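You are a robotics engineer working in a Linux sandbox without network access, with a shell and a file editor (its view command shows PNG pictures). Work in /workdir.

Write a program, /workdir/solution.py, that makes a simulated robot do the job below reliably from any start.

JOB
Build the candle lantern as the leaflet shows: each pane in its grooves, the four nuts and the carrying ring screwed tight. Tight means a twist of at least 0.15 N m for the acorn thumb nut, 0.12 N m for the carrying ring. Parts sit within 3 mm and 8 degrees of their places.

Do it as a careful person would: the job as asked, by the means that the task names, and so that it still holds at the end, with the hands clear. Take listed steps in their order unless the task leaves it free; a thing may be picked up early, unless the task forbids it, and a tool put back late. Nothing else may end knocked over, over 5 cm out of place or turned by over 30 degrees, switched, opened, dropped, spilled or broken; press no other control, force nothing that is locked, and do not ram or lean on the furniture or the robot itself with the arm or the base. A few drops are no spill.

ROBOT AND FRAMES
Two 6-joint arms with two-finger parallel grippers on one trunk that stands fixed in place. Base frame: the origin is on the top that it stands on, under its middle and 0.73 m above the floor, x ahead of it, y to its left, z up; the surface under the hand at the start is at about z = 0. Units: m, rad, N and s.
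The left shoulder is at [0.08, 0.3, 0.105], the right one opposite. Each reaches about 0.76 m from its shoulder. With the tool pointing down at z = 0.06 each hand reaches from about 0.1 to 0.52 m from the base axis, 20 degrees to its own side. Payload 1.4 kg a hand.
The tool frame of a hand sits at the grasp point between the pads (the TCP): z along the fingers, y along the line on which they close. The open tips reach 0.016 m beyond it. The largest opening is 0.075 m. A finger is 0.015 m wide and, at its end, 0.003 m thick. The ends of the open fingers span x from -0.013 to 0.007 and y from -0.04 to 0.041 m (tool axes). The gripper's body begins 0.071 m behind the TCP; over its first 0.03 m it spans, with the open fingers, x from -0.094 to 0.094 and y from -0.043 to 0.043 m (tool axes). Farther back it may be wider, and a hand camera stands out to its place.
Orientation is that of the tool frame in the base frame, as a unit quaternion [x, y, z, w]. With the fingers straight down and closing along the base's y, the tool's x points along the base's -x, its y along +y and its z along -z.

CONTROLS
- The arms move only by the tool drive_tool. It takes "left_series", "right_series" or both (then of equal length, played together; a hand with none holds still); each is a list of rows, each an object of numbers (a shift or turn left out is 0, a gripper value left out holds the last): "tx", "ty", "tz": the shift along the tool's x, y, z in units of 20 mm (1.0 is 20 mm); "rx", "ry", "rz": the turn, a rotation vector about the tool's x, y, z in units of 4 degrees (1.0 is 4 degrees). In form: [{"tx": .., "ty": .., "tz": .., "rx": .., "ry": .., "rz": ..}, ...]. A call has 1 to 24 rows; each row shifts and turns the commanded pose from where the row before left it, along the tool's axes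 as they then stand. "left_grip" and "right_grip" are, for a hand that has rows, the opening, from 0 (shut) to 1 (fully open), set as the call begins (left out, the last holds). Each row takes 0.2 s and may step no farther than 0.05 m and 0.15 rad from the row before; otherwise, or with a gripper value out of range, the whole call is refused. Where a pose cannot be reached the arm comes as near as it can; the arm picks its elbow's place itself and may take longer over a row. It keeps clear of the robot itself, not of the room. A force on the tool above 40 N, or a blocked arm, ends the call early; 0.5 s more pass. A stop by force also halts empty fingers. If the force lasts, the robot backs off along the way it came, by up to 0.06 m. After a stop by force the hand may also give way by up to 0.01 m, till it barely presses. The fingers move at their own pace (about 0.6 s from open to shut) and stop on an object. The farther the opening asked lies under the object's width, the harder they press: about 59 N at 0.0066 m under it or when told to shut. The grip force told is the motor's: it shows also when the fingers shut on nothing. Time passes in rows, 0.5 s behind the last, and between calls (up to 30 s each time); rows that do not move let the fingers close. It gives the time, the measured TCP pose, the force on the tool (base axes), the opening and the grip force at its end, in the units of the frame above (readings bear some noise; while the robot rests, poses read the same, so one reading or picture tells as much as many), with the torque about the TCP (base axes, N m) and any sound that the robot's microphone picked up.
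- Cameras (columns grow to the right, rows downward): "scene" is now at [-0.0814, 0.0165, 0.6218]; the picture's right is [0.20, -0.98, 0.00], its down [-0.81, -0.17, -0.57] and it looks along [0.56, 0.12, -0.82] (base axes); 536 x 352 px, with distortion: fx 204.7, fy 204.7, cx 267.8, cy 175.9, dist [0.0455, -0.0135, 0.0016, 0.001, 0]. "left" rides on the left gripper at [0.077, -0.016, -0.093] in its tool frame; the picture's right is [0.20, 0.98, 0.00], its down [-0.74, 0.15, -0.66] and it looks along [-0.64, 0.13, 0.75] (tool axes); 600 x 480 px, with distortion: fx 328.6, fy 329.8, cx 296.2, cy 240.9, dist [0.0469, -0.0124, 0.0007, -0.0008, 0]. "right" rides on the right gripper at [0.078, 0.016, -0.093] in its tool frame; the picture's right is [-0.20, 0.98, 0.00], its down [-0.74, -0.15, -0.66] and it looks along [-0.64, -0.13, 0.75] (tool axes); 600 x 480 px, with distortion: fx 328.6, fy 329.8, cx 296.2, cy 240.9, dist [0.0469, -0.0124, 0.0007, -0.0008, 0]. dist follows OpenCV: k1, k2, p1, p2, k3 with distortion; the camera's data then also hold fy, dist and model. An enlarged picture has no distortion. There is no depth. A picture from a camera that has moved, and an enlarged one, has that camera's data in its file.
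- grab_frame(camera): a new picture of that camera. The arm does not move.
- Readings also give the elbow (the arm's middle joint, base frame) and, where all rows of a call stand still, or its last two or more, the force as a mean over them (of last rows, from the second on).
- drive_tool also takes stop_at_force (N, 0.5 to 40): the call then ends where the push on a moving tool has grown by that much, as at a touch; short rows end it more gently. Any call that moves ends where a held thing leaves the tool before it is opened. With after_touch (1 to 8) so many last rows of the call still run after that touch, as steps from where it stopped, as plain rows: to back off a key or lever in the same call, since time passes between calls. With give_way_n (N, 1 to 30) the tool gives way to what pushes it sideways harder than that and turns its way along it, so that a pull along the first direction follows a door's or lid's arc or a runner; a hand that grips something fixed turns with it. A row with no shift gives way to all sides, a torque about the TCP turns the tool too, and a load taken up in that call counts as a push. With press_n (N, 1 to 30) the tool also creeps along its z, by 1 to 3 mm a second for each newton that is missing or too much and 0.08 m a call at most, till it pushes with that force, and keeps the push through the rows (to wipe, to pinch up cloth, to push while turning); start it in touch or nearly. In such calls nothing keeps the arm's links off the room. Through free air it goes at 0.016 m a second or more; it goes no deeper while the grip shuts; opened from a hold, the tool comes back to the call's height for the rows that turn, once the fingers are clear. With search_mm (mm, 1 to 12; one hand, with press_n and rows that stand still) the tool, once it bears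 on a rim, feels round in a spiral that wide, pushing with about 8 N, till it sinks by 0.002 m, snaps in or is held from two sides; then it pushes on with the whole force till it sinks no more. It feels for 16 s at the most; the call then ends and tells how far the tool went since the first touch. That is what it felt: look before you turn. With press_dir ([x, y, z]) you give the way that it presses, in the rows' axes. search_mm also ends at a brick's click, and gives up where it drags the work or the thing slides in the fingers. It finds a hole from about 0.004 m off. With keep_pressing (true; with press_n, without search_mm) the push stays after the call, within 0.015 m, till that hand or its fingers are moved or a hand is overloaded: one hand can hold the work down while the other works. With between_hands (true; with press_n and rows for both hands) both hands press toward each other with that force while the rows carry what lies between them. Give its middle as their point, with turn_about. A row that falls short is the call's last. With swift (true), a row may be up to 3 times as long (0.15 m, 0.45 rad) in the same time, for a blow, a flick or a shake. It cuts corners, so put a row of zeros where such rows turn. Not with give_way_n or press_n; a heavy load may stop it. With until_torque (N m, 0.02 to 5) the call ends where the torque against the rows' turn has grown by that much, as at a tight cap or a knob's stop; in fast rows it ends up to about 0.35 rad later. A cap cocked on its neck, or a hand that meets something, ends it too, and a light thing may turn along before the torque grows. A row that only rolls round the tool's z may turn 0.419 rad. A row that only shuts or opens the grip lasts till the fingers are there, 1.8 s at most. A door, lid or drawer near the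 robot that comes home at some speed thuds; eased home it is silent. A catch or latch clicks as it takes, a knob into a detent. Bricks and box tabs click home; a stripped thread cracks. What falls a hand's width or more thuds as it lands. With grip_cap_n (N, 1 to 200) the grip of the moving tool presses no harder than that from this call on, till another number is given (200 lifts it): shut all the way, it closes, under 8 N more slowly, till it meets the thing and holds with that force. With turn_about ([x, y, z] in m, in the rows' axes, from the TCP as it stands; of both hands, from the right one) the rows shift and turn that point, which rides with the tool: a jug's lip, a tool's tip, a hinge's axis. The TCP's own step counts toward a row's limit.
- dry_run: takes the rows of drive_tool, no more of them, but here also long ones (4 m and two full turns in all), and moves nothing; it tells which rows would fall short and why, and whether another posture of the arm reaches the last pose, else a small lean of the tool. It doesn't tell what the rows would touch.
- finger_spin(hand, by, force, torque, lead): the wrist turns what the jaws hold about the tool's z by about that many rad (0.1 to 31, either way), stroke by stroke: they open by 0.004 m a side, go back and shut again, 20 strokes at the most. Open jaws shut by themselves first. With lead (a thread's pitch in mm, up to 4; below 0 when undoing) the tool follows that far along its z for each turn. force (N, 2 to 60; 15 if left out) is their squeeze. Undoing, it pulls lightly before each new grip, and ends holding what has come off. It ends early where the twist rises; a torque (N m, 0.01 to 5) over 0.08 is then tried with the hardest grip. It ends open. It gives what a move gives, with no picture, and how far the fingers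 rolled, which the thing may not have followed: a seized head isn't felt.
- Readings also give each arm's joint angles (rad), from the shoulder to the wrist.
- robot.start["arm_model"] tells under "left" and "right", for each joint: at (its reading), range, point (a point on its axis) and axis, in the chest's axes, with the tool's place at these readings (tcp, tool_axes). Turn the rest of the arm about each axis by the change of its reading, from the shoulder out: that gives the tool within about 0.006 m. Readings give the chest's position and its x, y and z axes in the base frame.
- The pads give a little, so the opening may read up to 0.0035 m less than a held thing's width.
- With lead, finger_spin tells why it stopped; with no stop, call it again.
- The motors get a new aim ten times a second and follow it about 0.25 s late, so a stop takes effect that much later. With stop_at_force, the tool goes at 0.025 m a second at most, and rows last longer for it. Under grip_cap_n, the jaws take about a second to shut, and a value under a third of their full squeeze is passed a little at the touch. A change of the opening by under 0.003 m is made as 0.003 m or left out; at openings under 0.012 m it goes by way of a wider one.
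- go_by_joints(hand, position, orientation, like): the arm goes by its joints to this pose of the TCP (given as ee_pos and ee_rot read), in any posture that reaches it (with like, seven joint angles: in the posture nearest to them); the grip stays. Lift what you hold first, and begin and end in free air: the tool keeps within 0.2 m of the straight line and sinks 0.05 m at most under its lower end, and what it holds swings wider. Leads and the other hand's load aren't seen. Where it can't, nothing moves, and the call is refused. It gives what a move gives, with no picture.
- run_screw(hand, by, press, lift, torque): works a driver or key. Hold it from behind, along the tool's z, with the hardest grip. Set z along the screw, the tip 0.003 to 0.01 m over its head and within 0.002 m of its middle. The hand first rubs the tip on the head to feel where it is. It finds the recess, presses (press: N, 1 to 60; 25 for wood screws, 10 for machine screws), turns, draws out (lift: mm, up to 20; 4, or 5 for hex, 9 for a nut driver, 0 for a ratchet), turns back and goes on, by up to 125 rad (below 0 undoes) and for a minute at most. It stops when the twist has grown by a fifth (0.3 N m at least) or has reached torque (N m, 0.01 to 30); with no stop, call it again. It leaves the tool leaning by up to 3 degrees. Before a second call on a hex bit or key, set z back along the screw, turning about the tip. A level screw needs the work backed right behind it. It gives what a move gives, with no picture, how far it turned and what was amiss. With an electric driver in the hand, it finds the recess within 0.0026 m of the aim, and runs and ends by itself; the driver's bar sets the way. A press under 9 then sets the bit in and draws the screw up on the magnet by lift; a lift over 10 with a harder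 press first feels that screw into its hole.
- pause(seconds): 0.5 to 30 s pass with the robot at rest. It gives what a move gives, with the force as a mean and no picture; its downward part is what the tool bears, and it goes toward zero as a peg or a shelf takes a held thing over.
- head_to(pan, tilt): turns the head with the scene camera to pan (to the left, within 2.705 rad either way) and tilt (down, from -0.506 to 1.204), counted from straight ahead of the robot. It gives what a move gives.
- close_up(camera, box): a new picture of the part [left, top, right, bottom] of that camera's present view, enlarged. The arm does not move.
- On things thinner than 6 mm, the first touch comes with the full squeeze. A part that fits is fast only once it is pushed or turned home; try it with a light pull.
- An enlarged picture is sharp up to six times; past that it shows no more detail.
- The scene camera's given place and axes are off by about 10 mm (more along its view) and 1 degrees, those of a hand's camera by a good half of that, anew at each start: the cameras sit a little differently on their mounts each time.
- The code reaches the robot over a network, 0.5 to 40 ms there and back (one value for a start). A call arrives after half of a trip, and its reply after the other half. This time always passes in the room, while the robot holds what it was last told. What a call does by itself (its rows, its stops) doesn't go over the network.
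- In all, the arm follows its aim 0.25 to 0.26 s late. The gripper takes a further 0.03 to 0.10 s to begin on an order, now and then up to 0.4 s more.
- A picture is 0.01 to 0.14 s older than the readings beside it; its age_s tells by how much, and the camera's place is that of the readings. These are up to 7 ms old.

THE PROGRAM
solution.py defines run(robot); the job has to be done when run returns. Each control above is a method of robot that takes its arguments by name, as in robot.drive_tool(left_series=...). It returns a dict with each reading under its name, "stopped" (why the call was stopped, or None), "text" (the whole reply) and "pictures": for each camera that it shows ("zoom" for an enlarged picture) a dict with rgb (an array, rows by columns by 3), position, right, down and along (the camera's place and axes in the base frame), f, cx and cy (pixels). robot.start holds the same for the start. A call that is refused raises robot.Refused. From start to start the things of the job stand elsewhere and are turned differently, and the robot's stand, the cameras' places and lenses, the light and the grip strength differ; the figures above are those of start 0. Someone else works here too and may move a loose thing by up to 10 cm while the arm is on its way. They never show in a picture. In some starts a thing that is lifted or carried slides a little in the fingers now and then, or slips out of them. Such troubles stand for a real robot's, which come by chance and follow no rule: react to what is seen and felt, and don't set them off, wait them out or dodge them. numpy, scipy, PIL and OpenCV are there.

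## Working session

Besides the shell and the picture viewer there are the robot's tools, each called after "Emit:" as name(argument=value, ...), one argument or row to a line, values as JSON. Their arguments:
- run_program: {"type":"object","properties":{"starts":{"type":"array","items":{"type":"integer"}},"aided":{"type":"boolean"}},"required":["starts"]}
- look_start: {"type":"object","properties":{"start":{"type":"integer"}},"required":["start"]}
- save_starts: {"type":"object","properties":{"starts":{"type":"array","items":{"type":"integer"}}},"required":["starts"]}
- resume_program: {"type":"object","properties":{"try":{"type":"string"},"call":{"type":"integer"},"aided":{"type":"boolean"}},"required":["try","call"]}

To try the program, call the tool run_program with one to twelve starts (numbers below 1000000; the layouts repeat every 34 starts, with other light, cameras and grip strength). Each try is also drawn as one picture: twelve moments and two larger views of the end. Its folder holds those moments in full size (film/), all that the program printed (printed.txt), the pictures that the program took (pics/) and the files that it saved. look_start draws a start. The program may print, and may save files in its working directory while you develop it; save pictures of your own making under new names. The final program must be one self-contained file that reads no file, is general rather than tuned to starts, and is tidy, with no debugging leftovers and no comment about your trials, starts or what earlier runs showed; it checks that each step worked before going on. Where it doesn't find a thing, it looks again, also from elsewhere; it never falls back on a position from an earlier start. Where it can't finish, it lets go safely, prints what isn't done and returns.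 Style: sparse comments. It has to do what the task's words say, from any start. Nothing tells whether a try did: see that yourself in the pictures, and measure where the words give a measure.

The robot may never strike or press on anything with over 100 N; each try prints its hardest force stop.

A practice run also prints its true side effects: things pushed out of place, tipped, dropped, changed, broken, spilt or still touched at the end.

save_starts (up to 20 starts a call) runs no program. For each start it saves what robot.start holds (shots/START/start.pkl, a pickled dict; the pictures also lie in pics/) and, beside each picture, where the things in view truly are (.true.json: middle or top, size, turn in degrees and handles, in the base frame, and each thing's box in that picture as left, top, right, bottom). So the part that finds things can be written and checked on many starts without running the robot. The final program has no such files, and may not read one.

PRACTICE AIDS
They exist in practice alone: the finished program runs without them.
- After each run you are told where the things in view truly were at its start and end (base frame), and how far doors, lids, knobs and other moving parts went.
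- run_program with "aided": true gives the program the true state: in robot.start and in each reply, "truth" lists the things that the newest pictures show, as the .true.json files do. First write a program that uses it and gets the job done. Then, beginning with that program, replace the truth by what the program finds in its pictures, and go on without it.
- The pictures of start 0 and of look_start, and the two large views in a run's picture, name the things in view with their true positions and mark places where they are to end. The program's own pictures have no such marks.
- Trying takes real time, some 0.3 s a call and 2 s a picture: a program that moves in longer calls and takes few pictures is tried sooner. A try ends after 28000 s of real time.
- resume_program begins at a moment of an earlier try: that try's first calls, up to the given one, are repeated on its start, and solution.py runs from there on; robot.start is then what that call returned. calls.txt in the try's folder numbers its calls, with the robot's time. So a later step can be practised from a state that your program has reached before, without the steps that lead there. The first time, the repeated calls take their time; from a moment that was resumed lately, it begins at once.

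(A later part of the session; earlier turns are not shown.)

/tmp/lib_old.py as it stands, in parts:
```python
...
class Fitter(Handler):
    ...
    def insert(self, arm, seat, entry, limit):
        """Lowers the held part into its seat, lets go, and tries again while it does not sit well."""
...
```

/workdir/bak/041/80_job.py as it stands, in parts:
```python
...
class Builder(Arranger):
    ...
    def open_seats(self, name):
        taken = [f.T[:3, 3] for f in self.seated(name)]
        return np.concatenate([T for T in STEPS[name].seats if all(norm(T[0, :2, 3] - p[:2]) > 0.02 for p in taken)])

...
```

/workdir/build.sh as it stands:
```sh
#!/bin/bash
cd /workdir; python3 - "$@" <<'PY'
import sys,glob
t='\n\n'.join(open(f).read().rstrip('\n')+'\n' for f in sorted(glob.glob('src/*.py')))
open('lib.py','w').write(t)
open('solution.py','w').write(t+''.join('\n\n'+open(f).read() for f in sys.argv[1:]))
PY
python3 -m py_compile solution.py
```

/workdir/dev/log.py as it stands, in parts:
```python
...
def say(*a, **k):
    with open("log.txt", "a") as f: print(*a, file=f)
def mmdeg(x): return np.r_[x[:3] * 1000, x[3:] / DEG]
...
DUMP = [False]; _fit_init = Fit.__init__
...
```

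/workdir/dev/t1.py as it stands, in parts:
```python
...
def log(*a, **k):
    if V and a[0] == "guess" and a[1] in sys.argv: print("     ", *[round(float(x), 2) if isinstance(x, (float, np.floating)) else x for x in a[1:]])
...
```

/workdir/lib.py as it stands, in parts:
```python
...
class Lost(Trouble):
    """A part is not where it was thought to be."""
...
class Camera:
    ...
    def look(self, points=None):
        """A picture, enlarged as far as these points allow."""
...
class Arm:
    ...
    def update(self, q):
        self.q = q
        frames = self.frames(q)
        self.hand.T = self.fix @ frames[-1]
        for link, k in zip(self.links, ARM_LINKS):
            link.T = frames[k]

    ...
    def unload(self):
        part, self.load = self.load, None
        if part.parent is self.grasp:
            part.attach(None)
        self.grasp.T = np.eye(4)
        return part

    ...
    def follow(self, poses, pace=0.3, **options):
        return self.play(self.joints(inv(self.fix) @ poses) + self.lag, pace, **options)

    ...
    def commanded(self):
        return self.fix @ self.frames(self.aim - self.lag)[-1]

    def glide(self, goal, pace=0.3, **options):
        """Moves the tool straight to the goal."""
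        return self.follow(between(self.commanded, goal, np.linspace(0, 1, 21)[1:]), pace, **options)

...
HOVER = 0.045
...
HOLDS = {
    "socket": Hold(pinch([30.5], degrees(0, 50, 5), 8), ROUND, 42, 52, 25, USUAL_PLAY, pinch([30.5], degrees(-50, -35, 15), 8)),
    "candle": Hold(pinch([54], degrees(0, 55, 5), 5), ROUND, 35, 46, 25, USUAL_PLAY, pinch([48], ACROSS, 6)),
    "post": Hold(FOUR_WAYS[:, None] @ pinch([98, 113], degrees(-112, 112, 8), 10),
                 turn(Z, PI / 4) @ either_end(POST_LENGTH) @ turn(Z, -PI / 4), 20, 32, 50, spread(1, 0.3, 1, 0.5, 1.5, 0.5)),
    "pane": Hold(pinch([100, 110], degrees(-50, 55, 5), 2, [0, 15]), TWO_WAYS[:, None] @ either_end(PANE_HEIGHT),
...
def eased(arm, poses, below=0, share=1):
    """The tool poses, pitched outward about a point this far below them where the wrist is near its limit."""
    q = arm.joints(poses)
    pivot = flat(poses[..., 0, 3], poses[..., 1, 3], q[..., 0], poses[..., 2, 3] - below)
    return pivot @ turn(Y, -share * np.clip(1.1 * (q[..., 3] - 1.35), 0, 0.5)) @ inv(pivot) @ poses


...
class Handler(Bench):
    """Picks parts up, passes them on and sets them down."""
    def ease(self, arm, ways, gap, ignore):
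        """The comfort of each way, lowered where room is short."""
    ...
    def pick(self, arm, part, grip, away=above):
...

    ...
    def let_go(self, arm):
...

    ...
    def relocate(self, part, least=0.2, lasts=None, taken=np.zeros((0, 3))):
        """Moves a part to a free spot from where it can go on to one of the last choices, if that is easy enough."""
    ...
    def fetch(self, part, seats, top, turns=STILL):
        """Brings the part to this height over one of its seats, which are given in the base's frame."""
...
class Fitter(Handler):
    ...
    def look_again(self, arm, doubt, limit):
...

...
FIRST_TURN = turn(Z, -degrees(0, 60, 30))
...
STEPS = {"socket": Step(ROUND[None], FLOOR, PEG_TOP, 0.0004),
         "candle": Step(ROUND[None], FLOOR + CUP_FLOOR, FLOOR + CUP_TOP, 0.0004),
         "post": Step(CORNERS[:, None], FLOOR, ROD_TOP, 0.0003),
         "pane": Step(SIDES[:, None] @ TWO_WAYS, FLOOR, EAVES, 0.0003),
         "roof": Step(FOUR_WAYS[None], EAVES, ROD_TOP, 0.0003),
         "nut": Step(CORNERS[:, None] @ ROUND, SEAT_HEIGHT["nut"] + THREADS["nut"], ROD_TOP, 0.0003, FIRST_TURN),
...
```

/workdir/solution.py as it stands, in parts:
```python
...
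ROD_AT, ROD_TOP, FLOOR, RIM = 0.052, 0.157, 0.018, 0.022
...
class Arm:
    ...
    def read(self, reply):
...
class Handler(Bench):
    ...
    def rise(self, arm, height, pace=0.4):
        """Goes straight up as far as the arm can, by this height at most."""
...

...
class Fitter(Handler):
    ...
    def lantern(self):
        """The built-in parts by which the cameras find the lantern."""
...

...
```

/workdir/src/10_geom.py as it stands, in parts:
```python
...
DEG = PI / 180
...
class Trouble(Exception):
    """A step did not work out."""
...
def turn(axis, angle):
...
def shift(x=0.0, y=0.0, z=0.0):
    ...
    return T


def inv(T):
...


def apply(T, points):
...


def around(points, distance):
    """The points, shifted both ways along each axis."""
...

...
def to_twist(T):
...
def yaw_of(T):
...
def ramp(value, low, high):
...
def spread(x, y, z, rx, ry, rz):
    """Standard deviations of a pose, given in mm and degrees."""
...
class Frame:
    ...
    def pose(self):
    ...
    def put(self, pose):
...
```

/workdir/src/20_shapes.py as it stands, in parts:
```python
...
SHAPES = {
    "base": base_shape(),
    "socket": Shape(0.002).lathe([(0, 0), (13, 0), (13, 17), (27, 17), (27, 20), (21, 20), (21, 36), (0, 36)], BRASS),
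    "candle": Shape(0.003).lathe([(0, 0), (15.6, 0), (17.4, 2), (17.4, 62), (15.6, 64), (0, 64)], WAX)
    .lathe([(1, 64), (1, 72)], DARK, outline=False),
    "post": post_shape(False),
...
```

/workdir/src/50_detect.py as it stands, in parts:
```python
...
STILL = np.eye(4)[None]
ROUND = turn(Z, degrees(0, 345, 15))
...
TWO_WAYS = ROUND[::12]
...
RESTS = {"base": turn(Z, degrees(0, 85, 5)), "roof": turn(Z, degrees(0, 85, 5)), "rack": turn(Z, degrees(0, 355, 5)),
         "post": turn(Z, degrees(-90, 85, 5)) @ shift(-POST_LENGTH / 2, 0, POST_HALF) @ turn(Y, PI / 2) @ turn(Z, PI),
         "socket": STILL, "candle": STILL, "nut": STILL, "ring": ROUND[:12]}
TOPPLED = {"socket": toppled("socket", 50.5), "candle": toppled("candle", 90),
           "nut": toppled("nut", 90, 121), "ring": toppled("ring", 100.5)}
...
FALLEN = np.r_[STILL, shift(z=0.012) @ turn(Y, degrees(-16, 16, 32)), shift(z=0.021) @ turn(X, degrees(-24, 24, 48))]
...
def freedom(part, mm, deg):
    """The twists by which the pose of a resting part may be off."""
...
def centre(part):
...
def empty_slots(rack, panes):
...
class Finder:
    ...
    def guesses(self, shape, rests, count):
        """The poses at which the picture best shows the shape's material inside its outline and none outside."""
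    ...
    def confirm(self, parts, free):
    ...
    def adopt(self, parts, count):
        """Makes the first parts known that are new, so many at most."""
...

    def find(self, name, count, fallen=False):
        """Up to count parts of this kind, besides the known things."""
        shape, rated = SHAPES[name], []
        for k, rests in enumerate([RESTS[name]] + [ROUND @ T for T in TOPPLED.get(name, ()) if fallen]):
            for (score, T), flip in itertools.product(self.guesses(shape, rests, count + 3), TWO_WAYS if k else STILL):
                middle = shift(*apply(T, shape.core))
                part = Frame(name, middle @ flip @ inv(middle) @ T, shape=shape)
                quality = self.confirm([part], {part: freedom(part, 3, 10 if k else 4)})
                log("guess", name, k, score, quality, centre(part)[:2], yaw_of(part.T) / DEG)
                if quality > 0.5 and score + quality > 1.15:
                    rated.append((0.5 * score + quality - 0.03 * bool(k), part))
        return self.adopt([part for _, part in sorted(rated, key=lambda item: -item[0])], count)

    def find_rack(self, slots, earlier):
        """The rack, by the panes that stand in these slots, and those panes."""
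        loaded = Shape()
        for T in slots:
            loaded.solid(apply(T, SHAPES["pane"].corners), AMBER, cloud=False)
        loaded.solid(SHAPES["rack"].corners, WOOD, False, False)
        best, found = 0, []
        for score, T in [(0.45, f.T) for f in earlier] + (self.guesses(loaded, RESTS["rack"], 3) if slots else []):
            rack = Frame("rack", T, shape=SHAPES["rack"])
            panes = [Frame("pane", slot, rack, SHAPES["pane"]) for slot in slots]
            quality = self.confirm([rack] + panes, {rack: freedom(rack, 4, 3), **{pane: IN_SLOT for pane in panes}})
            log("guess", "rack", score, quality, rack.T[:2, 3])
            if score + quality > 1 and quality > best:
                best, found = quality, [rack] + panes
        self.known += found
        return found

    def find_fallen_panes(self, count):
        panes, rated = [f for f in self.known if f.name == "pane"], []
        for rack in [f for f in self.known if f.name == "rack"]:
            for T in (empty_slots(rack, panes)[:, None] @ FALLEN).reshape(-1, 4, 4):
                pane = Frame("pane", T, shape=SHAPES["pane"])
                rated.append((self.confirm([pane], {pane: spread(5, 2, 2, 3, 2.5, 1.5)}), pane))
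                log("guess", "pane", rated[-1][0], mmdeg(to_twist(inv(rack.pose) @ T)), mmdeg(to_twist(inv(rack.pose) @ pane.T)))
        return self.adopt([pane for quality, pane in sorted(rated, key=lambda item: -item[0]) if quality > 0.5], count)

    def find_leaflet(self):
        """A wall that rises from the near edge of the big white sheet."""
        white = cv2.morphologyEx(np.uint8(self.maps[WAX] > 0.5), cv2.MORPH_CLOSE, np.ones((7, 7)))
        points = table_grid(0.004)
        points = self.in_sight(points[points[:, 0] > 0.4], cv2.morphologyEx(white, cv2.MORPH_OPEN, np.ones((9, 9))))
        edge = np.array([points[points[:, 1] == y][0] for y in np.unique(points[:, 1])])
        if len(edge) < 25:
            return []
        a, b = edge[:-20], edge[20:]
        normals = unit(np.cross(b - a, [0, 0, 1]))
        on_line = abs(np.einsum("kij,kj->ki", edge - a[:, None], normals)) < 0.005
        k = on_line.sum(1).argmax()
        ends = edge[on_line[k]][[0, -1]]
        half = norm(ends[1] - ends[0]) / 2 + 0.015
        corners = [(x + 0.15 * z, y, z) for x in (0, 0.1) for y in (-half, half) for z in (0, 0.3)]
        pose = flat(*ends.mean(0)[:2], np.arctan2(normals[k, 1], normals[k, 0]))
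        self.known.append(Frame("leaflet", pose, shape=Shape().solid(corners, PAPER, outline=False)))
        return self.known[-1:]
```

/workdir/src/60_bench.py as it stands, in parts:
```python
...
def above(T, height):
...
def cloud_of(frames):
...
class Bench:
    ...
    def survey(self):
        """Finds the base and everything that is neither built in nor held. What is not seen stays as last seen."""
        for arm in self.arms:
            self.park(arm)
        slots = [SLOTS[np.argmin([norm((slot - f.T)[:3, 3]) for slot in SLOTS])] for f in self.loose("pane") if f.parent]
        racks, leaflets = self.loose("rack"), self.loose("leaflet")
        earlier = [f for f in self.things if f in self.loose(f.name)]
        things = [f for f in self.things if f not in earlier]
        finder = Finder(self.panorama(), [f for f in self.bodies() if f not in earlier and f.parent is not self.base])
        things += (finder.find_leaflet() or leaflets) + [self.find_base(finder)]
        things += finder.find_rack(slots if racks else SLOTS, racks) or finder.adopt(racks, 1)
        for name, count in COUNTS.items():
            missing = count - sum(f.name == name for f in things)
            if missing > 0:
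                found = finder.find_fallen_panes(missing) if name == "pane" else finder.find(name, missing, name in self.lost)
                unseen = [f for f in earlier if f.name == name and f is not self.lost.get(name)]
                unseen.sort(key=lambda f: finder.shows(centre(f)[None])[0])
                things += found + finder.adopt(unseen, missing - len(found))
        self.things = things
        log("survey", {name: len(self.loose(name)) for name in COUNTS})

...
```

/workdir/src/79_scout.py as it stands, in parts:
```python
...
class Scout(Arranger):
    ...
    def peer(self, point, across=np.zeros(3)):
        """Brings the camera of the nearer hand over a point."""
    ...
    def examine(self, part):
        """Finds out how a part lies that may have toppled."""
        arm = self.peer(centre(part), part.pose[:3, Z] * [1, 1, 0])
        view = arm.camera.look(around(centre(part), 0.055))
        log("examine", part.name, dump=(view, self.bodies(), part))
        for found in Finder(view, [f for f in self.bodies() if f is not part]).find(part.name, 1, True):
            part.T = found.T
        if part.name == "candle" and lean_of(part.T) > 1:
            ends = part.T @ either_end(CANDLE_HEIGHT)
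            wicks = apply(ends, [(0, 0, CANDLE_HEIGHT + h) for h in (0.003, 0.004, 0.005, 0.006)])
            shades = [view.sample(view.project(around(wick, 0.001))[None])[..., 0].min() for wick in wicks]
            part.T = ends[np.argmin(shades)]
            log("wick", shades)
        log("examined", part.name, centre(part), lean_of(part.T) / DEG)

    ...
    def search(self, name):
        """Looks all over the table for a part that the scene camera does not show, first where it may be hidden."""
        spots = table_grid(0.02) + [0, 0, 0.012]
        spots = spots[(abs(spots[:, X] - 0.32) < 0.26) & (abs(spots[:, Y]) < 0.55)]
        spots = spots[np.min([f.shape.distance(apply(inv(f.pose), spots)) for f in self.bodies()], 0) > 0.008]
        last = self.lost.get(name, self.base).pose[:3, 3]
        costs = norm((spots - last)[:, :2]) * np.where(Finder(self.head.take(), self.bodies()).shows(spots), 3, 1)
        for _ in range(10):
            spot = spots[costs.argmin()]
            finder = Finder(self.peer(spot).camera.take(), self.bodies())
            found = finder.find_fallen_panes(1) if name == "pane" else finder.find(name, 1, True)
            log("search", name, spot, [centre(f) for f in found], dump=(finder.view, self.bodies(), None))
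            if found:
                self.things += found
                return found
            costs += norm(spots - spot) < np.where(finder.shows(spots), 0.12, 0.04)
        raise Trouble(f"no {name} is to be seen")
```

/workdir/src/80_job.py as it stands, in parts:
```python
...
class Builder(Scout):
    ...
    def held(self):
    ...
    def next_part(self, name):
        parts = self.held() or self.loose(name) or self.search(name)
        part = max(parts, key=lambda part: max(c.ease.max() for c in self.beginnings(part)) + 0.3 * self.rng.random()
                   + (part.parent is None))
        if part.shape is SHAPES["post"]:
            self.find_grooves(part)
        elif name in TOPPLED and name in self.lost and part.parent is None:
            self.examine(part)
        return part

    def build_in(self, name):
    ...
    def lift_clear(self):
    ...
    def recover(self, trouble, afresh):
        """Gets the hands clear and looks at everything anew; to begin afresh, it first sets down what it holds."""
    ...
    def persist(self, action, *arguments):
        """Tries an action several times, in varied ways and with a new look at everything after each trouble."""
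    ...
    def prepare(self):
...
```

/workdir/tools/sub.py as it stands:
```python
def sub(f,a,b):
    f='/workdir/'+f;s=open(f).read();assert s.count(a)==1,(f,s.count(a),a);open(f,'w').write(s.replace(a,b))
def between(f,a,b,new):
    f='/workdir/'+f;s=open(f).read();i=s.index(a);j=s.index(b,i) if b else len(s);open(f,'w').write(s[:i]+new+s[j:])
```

```bash
cd /workdir && cat > /tmp/e4.py <<'EOF'
import sys; sys.path.insert(0, "/workdir/tools")
from sub import *
f = "src/50_detect.py"
between(f, "    def find_fallen_panes(", "    def find_leaflet", "")
between(f, "    def find(self", "    def find_rack", '''    def on_table(self, name, count, fallen):
        """Rated sightings of a kind of part on the table."""
        shape = SHAPES[name]
        for k, rests in enumerate([RESTS[name]] + [ROUND @ T for T in TOPPLED.get(name, ()) if fallen]):
            for (score, T), flip in itertools.product(self.guesses(shape, rests, count + 3), TWO_WAYS if k else STILL):
                middle = shift(*apply(T, shape.core))
                part = Frame(name, middle @ flip @ inv(middle) @ T, shape=shape)
                quality = self.confirm([part], {part: freedom(part, 3, 10 if k else 4)})
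                log("guess", name, k, score, quality, centre(part)[:2], yaw_of(part.T) / DEG)
                if quality > 0.5 and score + quality > 1.15:
                    yield 0.5 * score + quality - 0.03 * bool(k), part

    def in_rack(self):
        """Rated sightings of panes that have fallen back into the rack, one for each slot at most."""
        for rack in [f for f in self.known if f.name == "rack"]:
            for slot in empty_slots(rack, [f for f in self.known if f.name == "pane"]):
                panes = [Frame("pane", slot @ T, shape=SHAPES["pane"]) for T in FALLEN]
                qualities = [self.confirm([pane], {pane: spread(5, 2, 2, 3, 2.5, 1.5)}) for pane in panes]
                log("guess", "pane", np.array(qualities), mmdeg(to_twist(inv(slot) @ panes[np.argmax(qualities)].T)))
                if max(qualities) > 0.5:
                    yield max(qualities), panes[np.argmax(qualities)]

    def find(self, name, count, fallen=False):
        """Up to count parts of this kind, besides the known things."""
        rated = self.in_rack() if name == "pane" else self.on_table(name, count, fallen)
        return self.adopt([part for _, part in sorted(rated, key=lambda item: -item[0])], count)

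''')
sub("src/60_bench.py", 'finder.find_fallen_panes(missing) if name == "pane" else finder.find(name, missing, name in self.lost)', 'finder.find(name, missing, name in self.lost)')
f = "src/79_scout.py"
sub(f, 'finder.find_fallen_panes(1) if name == "pane" else finder.find(name, 1, True)', 'finder.find(name, 1, True)')
sub(f, '''        arm = self.peer(centre(part), part.pose[:3, Z] * [1, 1, 0])
        view = arm.camera.look(around(centre(part), 0.055))
''', '''        arm = self.peer(centre(part), part.pose[:3, Z] * (part.name != "pane") * [1, 1, 0])
        view = arm.camera.look(around(cloud_of([part]), 0.035))
''')
sub("src/80_job.py", 'elif name in TOPPLED and name in self.lost and part.parent is None:', 'elif name in (*TOPPLED, "pane") and name in self.lost and part.parent is None:')
EOF
python3 /tmp/e4.py
cat > dev/inject.py <<'EOF'
# dev only: lets go of parts on purpose, to practise the recovery
DROPS = {}
_take = Handler.take
def _dropping(b, choice, k, part):
    fresh = choice.arm.load is not part
    if not (fresh and DROPS.get(part.name) and DROPS[part.name].pop(0)): return _take(b, choice, k, part)
    arm, rng = choice.arm, b.rng
    part.put(choice.poses[k]); b.pick(arm, part, HOLDS[part.name].grips[k])
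    heights = np.linspace(0, 0.14, 29)
    way = eased(arm, above(arm.commanded, heights), arm.commanded[2, 3], ramp(heights, 0.026, HOVER))
    good = (b.ease(arm, way[:, None], arm.gap, ()) > 0.2) | (heights < 0.031)
    way = way[np.cumprod(good, dtype=bool)]
    n = min(len(way) - 1, rng.integers(7, 12))
    arm.follow(way[:n], 0.4)
    if part.name in TOPPLED:
        H = arm.commanded; at = shift(*H[:3, 3]) @ turn(Z, yaw_of(H))
        way = above(at @ turn(Y, (0.9 if part.name == "ring" else 0.55) * (1 if H[2, 2] < -0.9 else -1)) @ inv(at) @ H, 0.02)
        arm.glide(way); way = above(way, np.linspace(0, 0.02, 5)); n = 0
    say("INJECT", part.name)
    gap = arm.gap + 0.005; arm.unload(); arm.follow(way[n:], 0.4, gap=gap)
    raise Lost(part, "was let go on purpose")
Handler.take = _dropping
EOF
cat > dev/x2.py <<'EOF'
@guarded
def run(robot):
    BAD[0] = 22
    b = Builder(robot); b.prepare(); DUMP[0] = True
    DROPS.update(socket=[1], candle=[1], nut=[1, 0, 1], pane=[1, 0, 1], ring=[1])
    def lift(name):
        part = b.next_part(name)
        if name == "ring":
            arm, seat = b.fetch(part, b.open_seats(name), STEPS[name].top, FIRST_TURN); b.look_again(arm, 2, 0.002); b.lost.clear()
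        if not b.relocate(part): raise Trouble("no way")
        if name == "pane": b.lost.clear(); b.survey()
    def nut():
        b.build_in("nut")
    for action in [(b.advance, "socket"), (b.advance, "candle"), (lift, "pane"), (lift, "pane"), (nut,), (nut,), (lift, "ring")]:
        try: b.persist(*action)
        except Trouble as t: print("GAVE UP", t); b.lift_clear(); [b.let_go(a) for a in b.arms if a.load]
    print("FINISHED", robot.n)
EOF
./build.sh dev/log.py dev/inject.py dev/x2.py; python3 dev/t1.py 10 9 3; cat dev/lay.py | head -30; (W=1 CUT=520 tools/fake.sh 13 16)
```

```text
start 10 12.5 {'roof': 1, 'pane': 4, 'post': 4, 'socket': 1, 'candle': 1, 'ring': 1, 'nut': 4}
   socket tilt 50 -> 50 [-4  0 -1];   candle tilt 90 -> 90 [-11   2  -1];   pane tilt 4 -> 6 [-10  -2   0];   pane tilt 3 -> 2 [-8 -3 -2];   pane tilt 4 -> 6 [-13   0   3];   pane tilt 4 -> 2 [-8 -3 -1];   nut tilt 90 -> 90 [-8 -3  0];   nut tilt 120 -> 121 [-6 -1  0];   nut tilt 0 -> 0 [-7 -4  0];   nut tilt 90 -> 90 [-7 -1  0];
start 9 10.4 {'roof': 1, 'pane': 4, 'post': 4, 'socket': 1, 'candle': 1, 'ring': 1, 'nut': 4}
   socket tilt 0 -> 0 [6 2 0];   candle tilt 90 -> 90 [ 8 -1 -1];   pane tilt 3 -> 4 [2 0 1];   pane tilt 5 -> 5 [1 0 0];   pane tilt 3 -> 10 [-4  5 11];   pane tilt 3 -> 3 [2 0 1];   nut tilt 90 -> 90 [ 3 -1  0];   nut tilt 90 -> 90 [3 1 0];   nut tilt 0 -> 0 [ 3  0 -1];   nut tilt 0 -> 0 [ 4 -1 -1];
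start 3 11.0 {'roof': 1, 'pane': 4, 'post': 4, 'socket': 1, 'candle': 1, 'ring': 1, 'nut': 4}
   socket tilt 50 -> 51 [ 9  2 -1];   candle tilt 90 -> 90 [ 6  5 -1];   pane tilt 5 -> 5 [9 3 1];   pane tilt 0 -> 1 [11  2 -2];   pane tilt 5 -> 5 [12  1 11];   pane tilt 24 -> 24 [11  2 -1];   nut tilt 0 -> 121 [ 5  3 -3];   nut tilt 0 -> 0 [11  2  0];   nut tilt 90 -> 90 [10  2  0];   nut tilt 0 -> 0 [10  1 -1];
from d0 import *
import json
def layout(n):
    th={}
    for cam in('scene','left','right'):
        for t in json.load(open(f'/workdir/shots/{n}/pics/000_{cam}.true.json'))['things']:
            th[(t['name'],tuple(t['centre']))]=t
    out=[]
    for t in th.values():
        if 'rack' in t['name']: out.append(Frame('rack',flat(*t['centre'][:2],t['yaw']*DEG),shape=SHAPES['rack']))
        elif any(w in t['name'].split() for w in KINDS.values()): out.append(Frame(kind_of(t),truth_pose(t),shape=SHAPES[kind_of(t)]))
    return out
def draw(things,title='',s=300):
    im=np.full((int(.72*s),int(1.3*s),3),255,np.uint8);px=lambda p:np.int32(np.c_[(.65-p[:,1])*s,(.66-p[:,0])*s])
    cv2.rectangle(im,*map(tuple,px(np.array([[.2,.09],[.29,-.09]])).tolist()),(0,200,0))
    for y in(.3,-.3):cv2.circle(im,tuple(px(np.array([[.06,y]]))[0].tolist()),int(.05*s),(0,0,0))
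    col=dict(base=(60,60,60),roof=(40,90,200),post=(120,120,120),pane=(0,160,255),rack=(150,200,220),nut=(0,0,255),ring=(200,0,0),socket=(0,200,200),candle=(200,0,200),leaflet=(200,200,200))
    for t in sorted(things,key=lambda t:t.name=='pane'):cv2.fillConvexPoly(im,cv2.convexHull(px(apply(t.pose,t.shape.corners))),col[t.name])
    cv2.putText(im,title,(5,20),0,.6,(0,0,0));cv2.rectangle(im,(0,0),im.shape[1::-1],(0,0,0));return im
if __name__=='__main__':
    ims=[draw(layout(n),str(n)) for n in range(20)]
    cv2.imwrite('/tmp/a.png',np.vstack([np.hstack(ims[k:k+4]) for k in range(0,20,4)]))
16 site0.00 (drag 30,9) (mv post 0.9) (mv nut 0.2) (mv ring 0.4) site0.96 soL0.8 caL0.9 (mv post 0.9) (mv nut 1.0) (mv ring 0.4) poL0.6 poL0.0>0.7 poL0.0>0.6 poL0.0>0.3 paL0.9 paR1.0 paL0.8 paR0.7 roL1.1 nuR1.1 s144 nuL1.1 s115 nuL0.9 s144 nuR0.6 s130 riL0.2 (mv ring 1.1) <approach.glide.follow f-self+3> riL1.1 s115 sim 1273s cpu 53s
13 site0.00 (drag 12,7) (mv ring 0.4) site0.64 soR0.6 caR1.1 (mv ring 0.4) poL0.0>0.7 poL0.0>0.9 poL0.0>0.8 poL0.0>0.5 paR1.1 paR0.9 paR0.3>0.8 paL0.0>0.6 roR1.1 nuR1.1 s140 nuR1.1 s135 nuR1.1 s135 nuR0.5 s140 riL0.0 (mv ring 1.1) riL1.1 s109 sim 1265s cpu 32s
```

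```bash
cd /workdir && cat > /tmp/e5.py <<'EOF'
import sys; sys.path.insert(0, "/workdir/tools")
from sub import *
between("src/80_job.py", "    def lift_clear(", "    def recover(", '''    def lift_clear(self):
        """Raises each hand that is at work on the table or in the lantern."""
        for arm in self.arms:
            points = cloud_of(arm.fingers + [arm.load] * bool(arm.load))
            lowest = points[:, Z].min()
            room = min([lowest] + [cdist(points, cloud_of([f])).min() for f in self.things if f not in self.held()])
            if room < 0.018 and lowest < ROD_TOP + 0.02:
                self.rise(arm, ROD_TOP + 0.02 - lowest, 0.25)

''')
EOF
python3 /tmp/e5.py; ./build.sh dev/log.py dev/inject.py dev/x2.py; python3 -c "import ast;ast.parse(open('solution.py').read())"; python3 -m pyflakes solution.py 2>/dev/null | head
```

```text
(no output)
```

Emit:
run_program(
  starts=[2,3,5,9,10,14],
)

```text
start 2: the program ran to its end; ended at 711 s after 357 calls; force stops 0; side effects: none; picture: runs/042_start2/film.png
truly, at the start (base frame, m): lantern base middle [0.304, 0.036, 0.079], turned -83.0 degrees; candle socket middle [0.467, 0.204, 0.018], turned -10.0 degrees; wax candle middle [0.269, -0.094, 0.032], turned -137.0 degrees; grooved corner post middle [0.307, 0.221, 0.01], turned -122.0 degrees; amber pane middle [0.258, -0.304, 0.067], turned -93.0 degrees; grooved corner post middle [0.444, 0.286, 0.01], turned -67.0 degrees; amber pane middle [0.309, -0.309, 0.067], turned -93.0 degrees; grooved corner post middle [0.252, 0.299, 0.01], turned -93.0 degrees; amber pane middle [0.342, -0.308, 0.067], turned -93.0 degrees; amber pane middle [0.384, -0.311, 0.067], turned -93.0 degrees; lantern roof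 middle [0.465, 0.05, 0.037], turned -90.0 degrees; acorn thumb nut middle [0.127, 0.054, 0.015], turned -122.0 degrees; acorn thumb nut middle [0.193, 0.065, 0.015], turned 106.0 degrees; acorn thumb nut middle [0.382, -0.168, 0.015], turned -32.0 degrees; acorn thumb nut middle [0.099, -0.144, 0.015], turned 85.0 degrees; carrying ring middle [0.439, -0.051, 0.029], turned 7.0 degrees
truly, at the end (base frame, m): lantern base middle [0.304, 0.036, 0.079], turned -83.0 degrees; candle socket middle [0.476, 0.209, 0.021], turned 5.0 degrees; wax candle middle [0.275, -0.076, 0.018], turned 159.0 degrees; grooved corner post middle [0.307, 0.221, 0.01], turned -122.0 degrees; amber pane middle [0.258, -0.304, 0.067], turned -93.0 degrees; grooved corner post middle [0.444, 0.286, 0.01], turned -67.0 degrees; amber pane middle [0.309, -0.309, 0.067], turned -93.0 degrees; grooved corner post middle [0.252, 0.299, 0.01], turned -93.0 degrees; amber pane middle [0.342, -0.308, 0.067], turned -93.0 degrees; grooved corner post middle [0.24, 0.442, 0.01], turned -59.0 degrees; amber pane middle [0.384, -0.311, 0.067], turned -93.0 degrees; lantern roof middle [0.465, 0.05, 0.037], turned -90.0 degrees; acorn thumb nut middle [0.127, 0.054, 0.015], turned -122.0 degrees; acorn thumb nut middle [0.193, 0.065, 0.015], turned 106.0 degrees; acorn thumb nut middle [0.382, -0.168, 0.015], turned -32.0 degrees; acorn thumb nut middle [0.099, -0.144, 0.015], turned 85.0 degrees
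TROUBLE the socket was let go on purpose 75
TROUBLE the socket was missed by the fingers 95
TROUBLE the socket was missed by the fingers 119
TROUBLE the socket was missed by the fingers 139
TROUBLE the socket was missed by the fingers 160
TROUBLE the socket was missed by the fingers 181
TROUBLE the socket is not where it was 199
TROUBLE the socket is not where it was 214
GAVE UP the socket is not where it was
TROUBLE the candle was let go on purpose 226
TROUBLE no arm can bring the candle to its place 241
TROUBLE no arm can bring the candle to its place 253
TROUBLE no arm can bring the candle to its place 265
TROUBLE no arm can bring the candle to its place 277
TROUBLE no arm can bring the candle to its place 289
TROUBLE no arm can bring the candle to its place 301
TROUBLE no arm can bring the candle to its place 313
GAVE UP no arm can bring the candle to its place
TROUBLE no way 313
TROUBLE no way 322
TROUBLE no way 329
TROUBLE no way 336
TROUBLE no way 343
TROUBLE no way 350
TROUBLE no way 357
ll last):
  File "solution.py", line 2606, in run
    try: f(Spy(robot))
  File "solution.py", line 2658, in run
    try: b.persist(*action)
  File "solution.py", line 2489, in persist
    log("TROUBLE", trouble, trouble=trouble)
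  File "solution.py", line 2562, in log
    if BAD[0] < 0: say(*a); raise SystemError('too many')
SystemError: too many

start 3: the program ran to its end; ended at 723 s after 387 calls; force stops 0; side effects: none; picture: runs/042_start3/film.png
truly, at the start (base frame, m): lantern base middle [0.268, -0.115, 0.079], turned 101.0 degrees; candle socket middle [0.211, 0.083, 0.018], turned -75.0 degrees; wax candle middle [0.526, 0.093, 0.032], turned -158.0 degrees; grooved corner post middle [0.427, 0.089, 0.01], turned -114.0 degrees; amber pane middle [0.361, -0.38, 0.067], turned -89.0 degrees; grooved corner post middle [0.273, 0.212, 0.01], turned -100.0 degrees; amber pane middle [0.408, -0.379, 0.067], turned -89.0 degrees; grooved corner post middle [0.42, 0.209, 0.01], turned -111.0 degrees; amber pane middle [0.445, -0.378, 0.067], turned -89.0 degrees; grooved corner post middle [0.464, 0.27, 0.01], turned -94.0 degrees; amber pane middle [0.487, -0.377, 0.067], turned -89.0 degrees; lantern roof middle [0.477, -0.042, 0.037], turned 177.0 degrees; acorn thumb nut middle [0.491, -0.205, 0.015], turned -61.0 degrees; acorn thumb nut middle [0.322, -0.486, 0.015], turned -166.0 degrees; acorn thumb nut middle [0.274, -0.255, 0.015], turned -172.0 degrees; acorn thumb nut middle [0.135, -0.159, 0.015], turned -147.0 degrees
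truly, at the end (base frame, m): lantern base middle [0.268, -0.115, 0.079], turned 101.0 degrees; candle socket middle [0.236, 0.095, 0.021], turned -104.0 degrees; wax candle middle [0.268, -0.116, 0.061], turned 135.0 degrees; grooved corner post middle [0.427, 0.089, 0.01], turned -114.0 degrees; amber pane middle [0.361, -0.38, 0.067], turned -89.0 degrees; grooved corner post middle [0.273, 0.212, 0.01], turned -100.0 degrees; amber pane middle [0.408, -0.379, 0.067], turned -89.0 degrees; grooved corner post middle [0.42, 0.209, 0.01], turned -111.0 degrees; amber pane middle [0.445, -0.378, 0.067], turned -89.0 degrees; grooved corner post middle [0.464, 0.27, 0.01], turned -94.0 degrees; amber pane middle [0.487, -0.377, 0.067], turned -89.0 degrees; lantern roof middle [0.477, -0.042, 0.037], turned 177.0 degrees; acorn thumb nut middle [0.491, -0.205, 0.015], turned -61.0 degrees; acorn thumb nut middle [0.322, -0.486, 0.015], turned -166.0 degrees; acorn thumb nut middle [0.274, -0.255, 0.015], turned -172.0 degrees; acorn thumb nut middle [0.135, -0.159, 0.015], turned -147.0 degrees
TROUBLE the socket was let go on purpose 75
TROUBLE the socket was missed by the fingers 102
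TROUBLE the socket was missed by the fingers 126
TROUBLE the socket was missed by the fingers 149
TROUBLE the socket was missed by the fingers 172
TROUBLE the socket was missed by the fingers 196
TROUBLE the socket was missed by the fingers 222
TROUBLE the socket was missed by the fingers 247
GAVE UP the socket was missed by the fingers
TROUBLE the candle was let go on purpose 259
TROUBLE no way 301
TROUBLE no way 310
TROUBLE no way 317
TROUBLE no way 324
TROUBLE no way 331
TROUBLE no way 338
TROUBLE no way 345
TROUBLE no way 352
GAVE UP no way
TROUBLE no way 352
TROUBLE no way 359
TROUBLE no way 366
TROUBLE no way 373
TROUBLE no way 380
TROUBLE no way 387
ll last):
  File "solution.py", line 2606, in run
    try: f(Spy(robot))
  File "solution.py", line 2658, in run
    try: b.persist(*action)
  File "solution.py", line 2489, in persist
    log("TROUBLE", trouble, trouble=trouble)
  File "solution.py", line 2562, in log
    if BAD[0] < 0: say(*a); raise SystemError('too many')
SystemError: too many

start 5: the program ran to its end; ended at 890 s after 506 calls; force stops 0; side effects: none; picture: runs/042_start5/film.png
truly, at the start (base frame, m): lantern base middle [0.274, -0.102, 0.079], turned 18.0 degrees; candle socket middle [0.293, 0.079, 0.018], turned -14.0 degrees; wax candle middle [0.147, -0.021, 0.032], turned 78.0 degrees; grooved corner post middle [0.458, 0.148, 0.01], turned -102.0 degrees; amber pane middle [0.314, -0.369, 0.067], turned -76.0 degrees; grooved corner post middle [0.461, 0.208, 0.01], turned -98.0 degrees; amber pane middle [0.36, -0.358, 0.067], turned -76.0 degrees; grooved corner post middle [0.226, 0.239, 0.01], turned -70.0 degrees; amber pane middle [0.396, -0.349, 0.067], turned -76.0 degrees; grooved corner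 post middle [0.429, 0.314, 0.01], turned -95.0 degrees; amber pane middle [0.437, -0.339, 0.067], turned -76.0 degrees; lantern roof middle [0.45, -0.026, 0.037], turned -81.0 degrees; acorn thumb nut middle [0.173, 0.07, 0.015], turned 104.0 degrees; acorn thumb nut middle [0.49, -0.136, 0.015], turned 176.0 degrees; acorn thumb nut middle [0.195, -0.431, 0.015], turned 34.0 degrees; acorn thumb nut middle [0.231, -0.296, 0.015], turned 164.0 degrees
truly, at the end (base frame, m): lantern base middle [0.274, -0.102, 0.079], turned 18.0 degrees; candle socket middle [0.274, -0.102, 0.036], turned -26.0 degrees; wax candle middle [0.274, -0.102, 0.07], turned 55.0 degrees; grooved corner post middle [0.458, 0.148, 0.01], turned -102.0 degrees; amber pane middle [0.314, -0.369, 0.067], turned -76.0 degrees; grooved corner post middle [0.461, 0.208, 0.01], turned -98.0 degrees; amber pane middle [0.36, -0.358, 0.067], turned -76.0 degrees; grooved corner post middle [0.226, 0.239, 0.01], turned -70.0 degrees; amber pane middle [0.396, -0.349, 0.067], turned -76.0 degrees; grooved corner post middle [0.429, 0.314, 0.01], turned -95.0 degrees; amber pane middle [0.437, -0.339, 0.067], turned -76.0 degrees; lantern roof middle [0.45, -0.026, 0.037], turned -81.0 degrees; acorn thumb nut middle [0.34, -0.134, 0.166], turned 127.0 degrees; acorn thumb nut middle [0.477, -0.128, 0.015], turned 176.0 degrees; acorn thumb nut middle [0.307, -0.036, 0.166], turned 123.0 degrees; carrying ring middle [0.275, 0.091, 0.029], turned 154.0 degrees
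TROUBLE the socket was let go on purpose 79
TROUBLE the candle was let go on purpose 146
TROUBLE no way 210
TROUBLE no way 219
TROUBLE no way 226
TROUBLE no way 233
TROUBLE no way 240
TROUBLE no way 247
TROUBLE no way 254
TROUBLE no way 261
GAVE UP no way
TROUBLE no way 261
TROUBLE no way 268
TROUBLE no way 275
TROUBLE no way 282
TROUBLE no way 289
TROUBLE no way 296
TROUBLE no way 303
TROUBLE no way 310
GAVE UP no way
TROUBLE the nut was let go on purpose 321
TROUBLE the nut was let go on purpose 381
TROUBLE the ring was let go on purpose 449
TROUBLE the left arm finds no free way 449
FINISHED 506

start 9: the program ran to its end; ended at 564 s after 302 calls; force stops 0; side effects: none; picture: runs/042_start9/film.png
truly, at the start (base frame, m): lantern base middle [0.301, -0.086, 0.079], turned -101.0 degrees; candle socket middle [0.135, 0.183, 0.018], turned 169.0 degrees; wax candle middle [0.433, -0.277, 0.032], turned -37.0 degrees; grooved corner post middle [0.264, 0.046, 0.01], turned -110.0 degrees; amber pane middle [0.263, -0.411, 0.067], turned -83.0 degrees; grooved corner post middle [0.424, 0.172, 0.01], turned -90.0 degrees; amber pane middle [0.31, -0.405, 0.067], turned -83.0 degrees; grooved corner post middle [0.394, 0.247, 0.01], turned -76.0 degrees; amber pane middle [0.346, -0.4, 0.067], turned -83.0 degrees; grooved corner post middle [0.29, 0.352, 0.01], turned -84.0 degrees; amber pane middle [0.388, -0.395, 0.067], turned -83.0 degrees; lantern roof middle [0.469, -0.074, 0.037], turned -95.0 degrees; acorn thumb nut middle [0.478, -0.338, 0.015], turned 136.0 degrees; acorn thumb nut middle [0.191, -0.016, 0.015], turned -70.0 degrees; acorn thumb nut middle [0.283, -0.21, 0.015], turned 22.0 degrees; acorn thumb nut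 middle [0.439, -0.219, 0.015], turned 24.0 degrees
truly, at the end (base frame, m): lantern base middle [0.301, -0.086, 0.079], turned -101.0 degrees; candle socket middle [0.301, -0.086, 0.036], turned 66.0 degrees; wax candle middle [0.45, -0.28, 0.018], turned -109.0 degrees; grooved corner post middle [0.264, 0.046, 0.01], turned -110.0 degrees; amber pane middle [0.263, -0.411, 0.067], turned -83.0 degrees; grooved corner post middle [0.424, 0.172, 0.01], turned -90.0 degrees; amber pane middle [0.31, -0.405, 0.067], turned -83.0 degrees; grooved corner post middle [0.394, 0.247, 0.01], turned -76.0 degrees; amber pane middle [0.346, -0.4, 0.067], turned -83.0 degrees; grooved corner post middle [0.29, 0.352, 0.01], turned -84.0 degrees; amber pane middle [0.388, -0.395, 0.067], turned -83.0 degrees; lantern roof middle [0.469, -0.074, 0.037], turned -95.0 degrees; acorn thumb nut middle [0.478, -0.338, 0.015], turned 136.0 degrees; acorn thumb nut middle [0.191, -0.016, 0.015], turned -70.0 degrees; acorn thumb nut middle [0.283, -0.21, 0.015], turned 22.0 degrees; acorn thumb nut middle [0.439, -0.219, 0.015], turned 24.0 degrees
TROUBLE the socket was let go on purpose 77
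TROUBLE the candle was let go on purpose 132
TROUBLE no arm can bring the candle to its place 144
TROUBLE no arm can bring the candle to its place 156
TROUBLE no arm can bring the candle to its place 168
TROUBLE no arm can bring the candle to its place 180
TROUBLE no arm can bring the candle to its place 192
TROUBLE no arm can bring the candle to its place 204
TROUBLE no arm can bring the candle to its place 216
GAVE UP no arm can bring the candle to its place
TROUBLE no way 216
TROUBLE no way 225
TROUBLE no way 232
TROUBLE no way 239
TROUBLE no way 246
TROUBLE no way 253
TROUBLE no way 260
TROUBLE no way 267
GAVE UP no way
TROUBLE no way 267
TROUBLE no way 274
TROUBLE no way 281
TROUBLE no way 288
TROUBLE no way 295
TROUBLE no way 302
ll last):
  File "solution.py", line 2606, in run
    try: f(Spy(robot))
  File "solution.py", line 2658, in run
    try: b.persist(*action)
  File "solution.py", line 2489, in persist
    log("TROUBLE", trouble, trouble=trouble)
  File "solution.py", line 2562, in log
    if BAD[0] < 0: say(*a); raise SystemError('too many')
SystemError: too many

start 10: the program ran to its end; ended at 560 s after 301 calls; force stops 0; side effects: none; picture: runs/042_start10/film.png
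truly, at the start (base frame, m): lantern base middle [0.268, -0.002, 0.079], turned -8.0 degrees; candle socket middle [0.192, 0.197, 0.018], turned -44.0 degrees; wax candle middle [0.294, -0.186, 0.032], turned -51.0 degrees; grooved corner post middle [0.424, 0.173, 0.01], turned -105.0 degrees; amber pane middle [0.39, -0.264, 0.067], turned -129.0 degrees; grooved corner post middle [0.338, 0.228, 0.01], turned -93.0 degrees; amber pane middle [0.427, -0.294, 0.067], turned -129.0 degrees; grooved corner post middle [0.277, 0.311, 0.01], turned -91.0 degrees; amber pane middle [0.455, -0.317, 0.067], turned -129.0 degrees; grooved corner post middle [0.231, 0.391, 0.01], turned -121.0 degrees; amber pane middle [0.488, -0.343, 0.067], turned -129.0 degrees; lantern roof middle [0.442, 0.009, 0.037], turned -169.0 degrees; acorn thumb nut middle [0.501, -0.128, 0.015], turned -146.0 degrees; acorn thumb nut middle [0.23, -0.118, 0.015], turned -79.0 degrees; acorn thumb nut middle [0.555, -0.136, 0.015], turned 123.0 degrees; acorn thumb nut middle [0.351, -0.111, 0.015], turned 69.0 degrees
truly, at the end (base frame, m): lantern base middle [0.268, -0.002, 0.079], turned -8.0 degrees; candle socket middle [0.267, -0.002, 0.036], turned 155.0 degrees; wax candle middle [0.299, -0.17, 0.018], turned -19.0 degrees; grooved corner post middle [0.424, 0.173, 0.01], turned -105.0 degrees; amber pane middle [0.39, -0.264, 0.067], turned -129.0 degrees; grooved corner post middle [0.338, 0.228, 0.01], turned -93.0 degrees; amber pane middle [0.427, -0.294, 0.067], turned -129.0 degrees; grooved corner post middle [0.277, 0.311, 0.01], turned -91.0 degrees; amber pane middle [0.455, -0.317, 0.067], turned -129.0 degrees; grooved corner post middle [0.231, 0.391, 0.01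], turned -121.0 degrees; amber pane middle [0.488, -0.343, 0.067], turned -129.0 degrees; lantern roof middle [0.442, 0.009, 0.037], turned -169.0 degrees; acorn thumb nut middle [0.501, -0.128, 0.015], turned -146.0 degrees; acorn thumb nut middle [0.23, -0.118, 0.015], turned -79.0 degrees; acorn thumb nut middle [0.555, -0.136, 0.015], turned 123.0 degrees; acorn thumb nut middle [0.351, -0.111, 0.015], turned 69.0 degrees
TROUBLE the socket was let go on purpose 74
TROUBLE the candle was let go on purpose 132
TROUBLE no arm can bring the candle to its place 145
TROUBLE no arm can bring the candle to its place 157
TROUBLE no arm can bring the candle to its place 168
TROUBLE no arm can bring the candle to its place 180
TROUBLE no arm can bring the candle to its place 191
TROUBLE no arm can bring the candle to its place 203
TROUBLE no arm can bring the candle to its place 215
GAVE UP no arm can bring the candle to its place
TROUBLE no way 215
TROUBLE no way 224
TROUBLE no way 231
TROUBLE no way 238
TROUBLE no way 245
TROUBLE no way 252
TROUBLE no way 259
TROUBLE no way 266
GAVE UP no way
TROUBLE no way 266
TROUBLE no way 273
TROUBLE no way 280
TROUBLE no way 287
TROUBLE no way 294
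TROUBLE no way 301
ll last):
  File "solution.py", line 2606, in run
    try: f(Spy(robot))
  File "solution.py", line 2658, in run
    try: b.persist(*action)
  File "solution.py", line 2489, in persist
    log("TROUBLE", trouble, trouble=trouble)
  File "solution.py", line 2562, in log
    if BAD[0] < 0: say(*a); raise SystemError('too many')
SystemError: too many

start 14: the program ran to its end; ended at 582 s after 322 calls; force stops 0; side effects: none; picture: runs/042_start14/film.png
truly, at the start (base frame, m): lantern base middle [0.157, 0.059, 0.079], turned 175.0 degrees; candle socket middle [0.397, 0.154, 0.018], turned -73.0 degrees; wax candle middle [0.096, 0.173, 0.032], turned 48.0 degrees; grooved corner post middle [0.227, 0.157, 0.01], turned -89.0 degrees; amber pane middle [0.227, -0.388, 0.067], turned -77.0 degrees; grooved corner post middle [0.302, 0.268, 0.01], turned -92.0 degrees; amber pane middle [0.273, -0.378, 0.067], turned -77.0 degrees; grooved corner post middle [0.294, 0.316, 0.01], turned -88.0 degrees; amber pane middle [0.309, -0.37, 0.067], turned -77.0 degrees; grooved corner post middle [0.17, 0.398, 0.01], turned -126.0 degrees; amber pane middle [0.35, -0.361, 0.067], turned -77.0 degrees; lantern roof middle [0.326, -0.007, 0.037], turned 94.0 degrees; acorn thumb nut middle [0.444, -0.022, 0.015], turned -113.0 degrees; acorn thumb nut middle [0.219, -0.045, 0.015], turned -49.0 degrees; acorn thumb nut middle [0.346, -0.224, 0.015], turned 134.0 degrees; acorn thumb nut middle [0.134, -0.192, 0.015], turned -136.0 degrees
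truly, at the end (base frame, m): lantern base middle [0.157, 0.059, 0.079], turned 175.0 degrees; candle socket middle [0.156, 0.06, 0.036], turned -14.0 degrees; wax candle middle [0.121, 0.171, 0.018], turned 36.0 degrees; grooved corner post middle [0.227, 0.157, 0.01], turned -89.0 degrees; amber pane middle [0.227, -0.388, 0.067], turned -77.0 degrees; grooved corner post middle [0.302, 0.268, 0.01], turned -92.0 degrees; amber pane middle [0.273, -0.378, 0.067], turned -77.0 degrees; grooved corner post middle [0.294, 0.316, 0.01], turned -88.0 degrees; amber pane middle [0.309, -0.37, 0.067], turned -77.0 degrees; grooved corner post middle [0.17, 0.398, 0.01], turned -126.0 degrees; amber pane middle [0.35, -0.361, 0.067], turned -77.0 degrees; lantern roof middle [0.326, -0.007, 0.037], turned 94.0 degrees; acorn thumb nut middle [0.444, -0.022, 0.015], turned -113.0 degrees; acorn thumb nut middle [0.219, -0.045, 0.015], turned -49.0 degrees; acorn thumb nut middle [0.346, -0.224, 0.015], turned 134.0 degrees; acorn thumb nut middle [0.134, -0.192, 0.015], turned -136.0 degrees
TROUBLE the socket was let go on purpose 76
TROUBLE the socket was missed by the fingers 101
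TROUBLE the candle was let go on purpose 162
TROUBLE no arm can bring the candle to its place 175
TROUBLE no arm can bring the candle to its place 187
TROUBLE no arm can bring the candle to its place 199
TROUBLE no arm can bring the candle to its place 210
TROUBLE no arm can bring the candle to its place 221
TROUBLE no arm can bring the candle to its place 232
TROUBLE no arm can bring the candle to its place 243
GAVE UP no arm can bring the candle to its place
TROUBLE no way 243
TROUBLE no way 252
TROUBLE no way 259
TROUBLE no way 266
TROUBLE no way 273
TROUBLE no way 280
TROUBLE no way 287
TROUBLE no way 294
GAVE UP no way
TROUBLE no way 294
TROUBLE no way 301
TROUBLE no way 308
TROUBLE no way 315
TROUBLE no way 322
ll last):
  File "solution.py", line 2606, in run
    try: f(Spy(robot))
  File "solution.py", line 2658, in run
    try: b.persist(*action)
  File "solution.py", line 2489, in persist
    log("TROUBLE", trouble, trouble=trouble)
  File "solution.py", line 2562, in log
    if BAD[0] < 0: say(*a); raise SystemError('too many')
SystemError: too many
```

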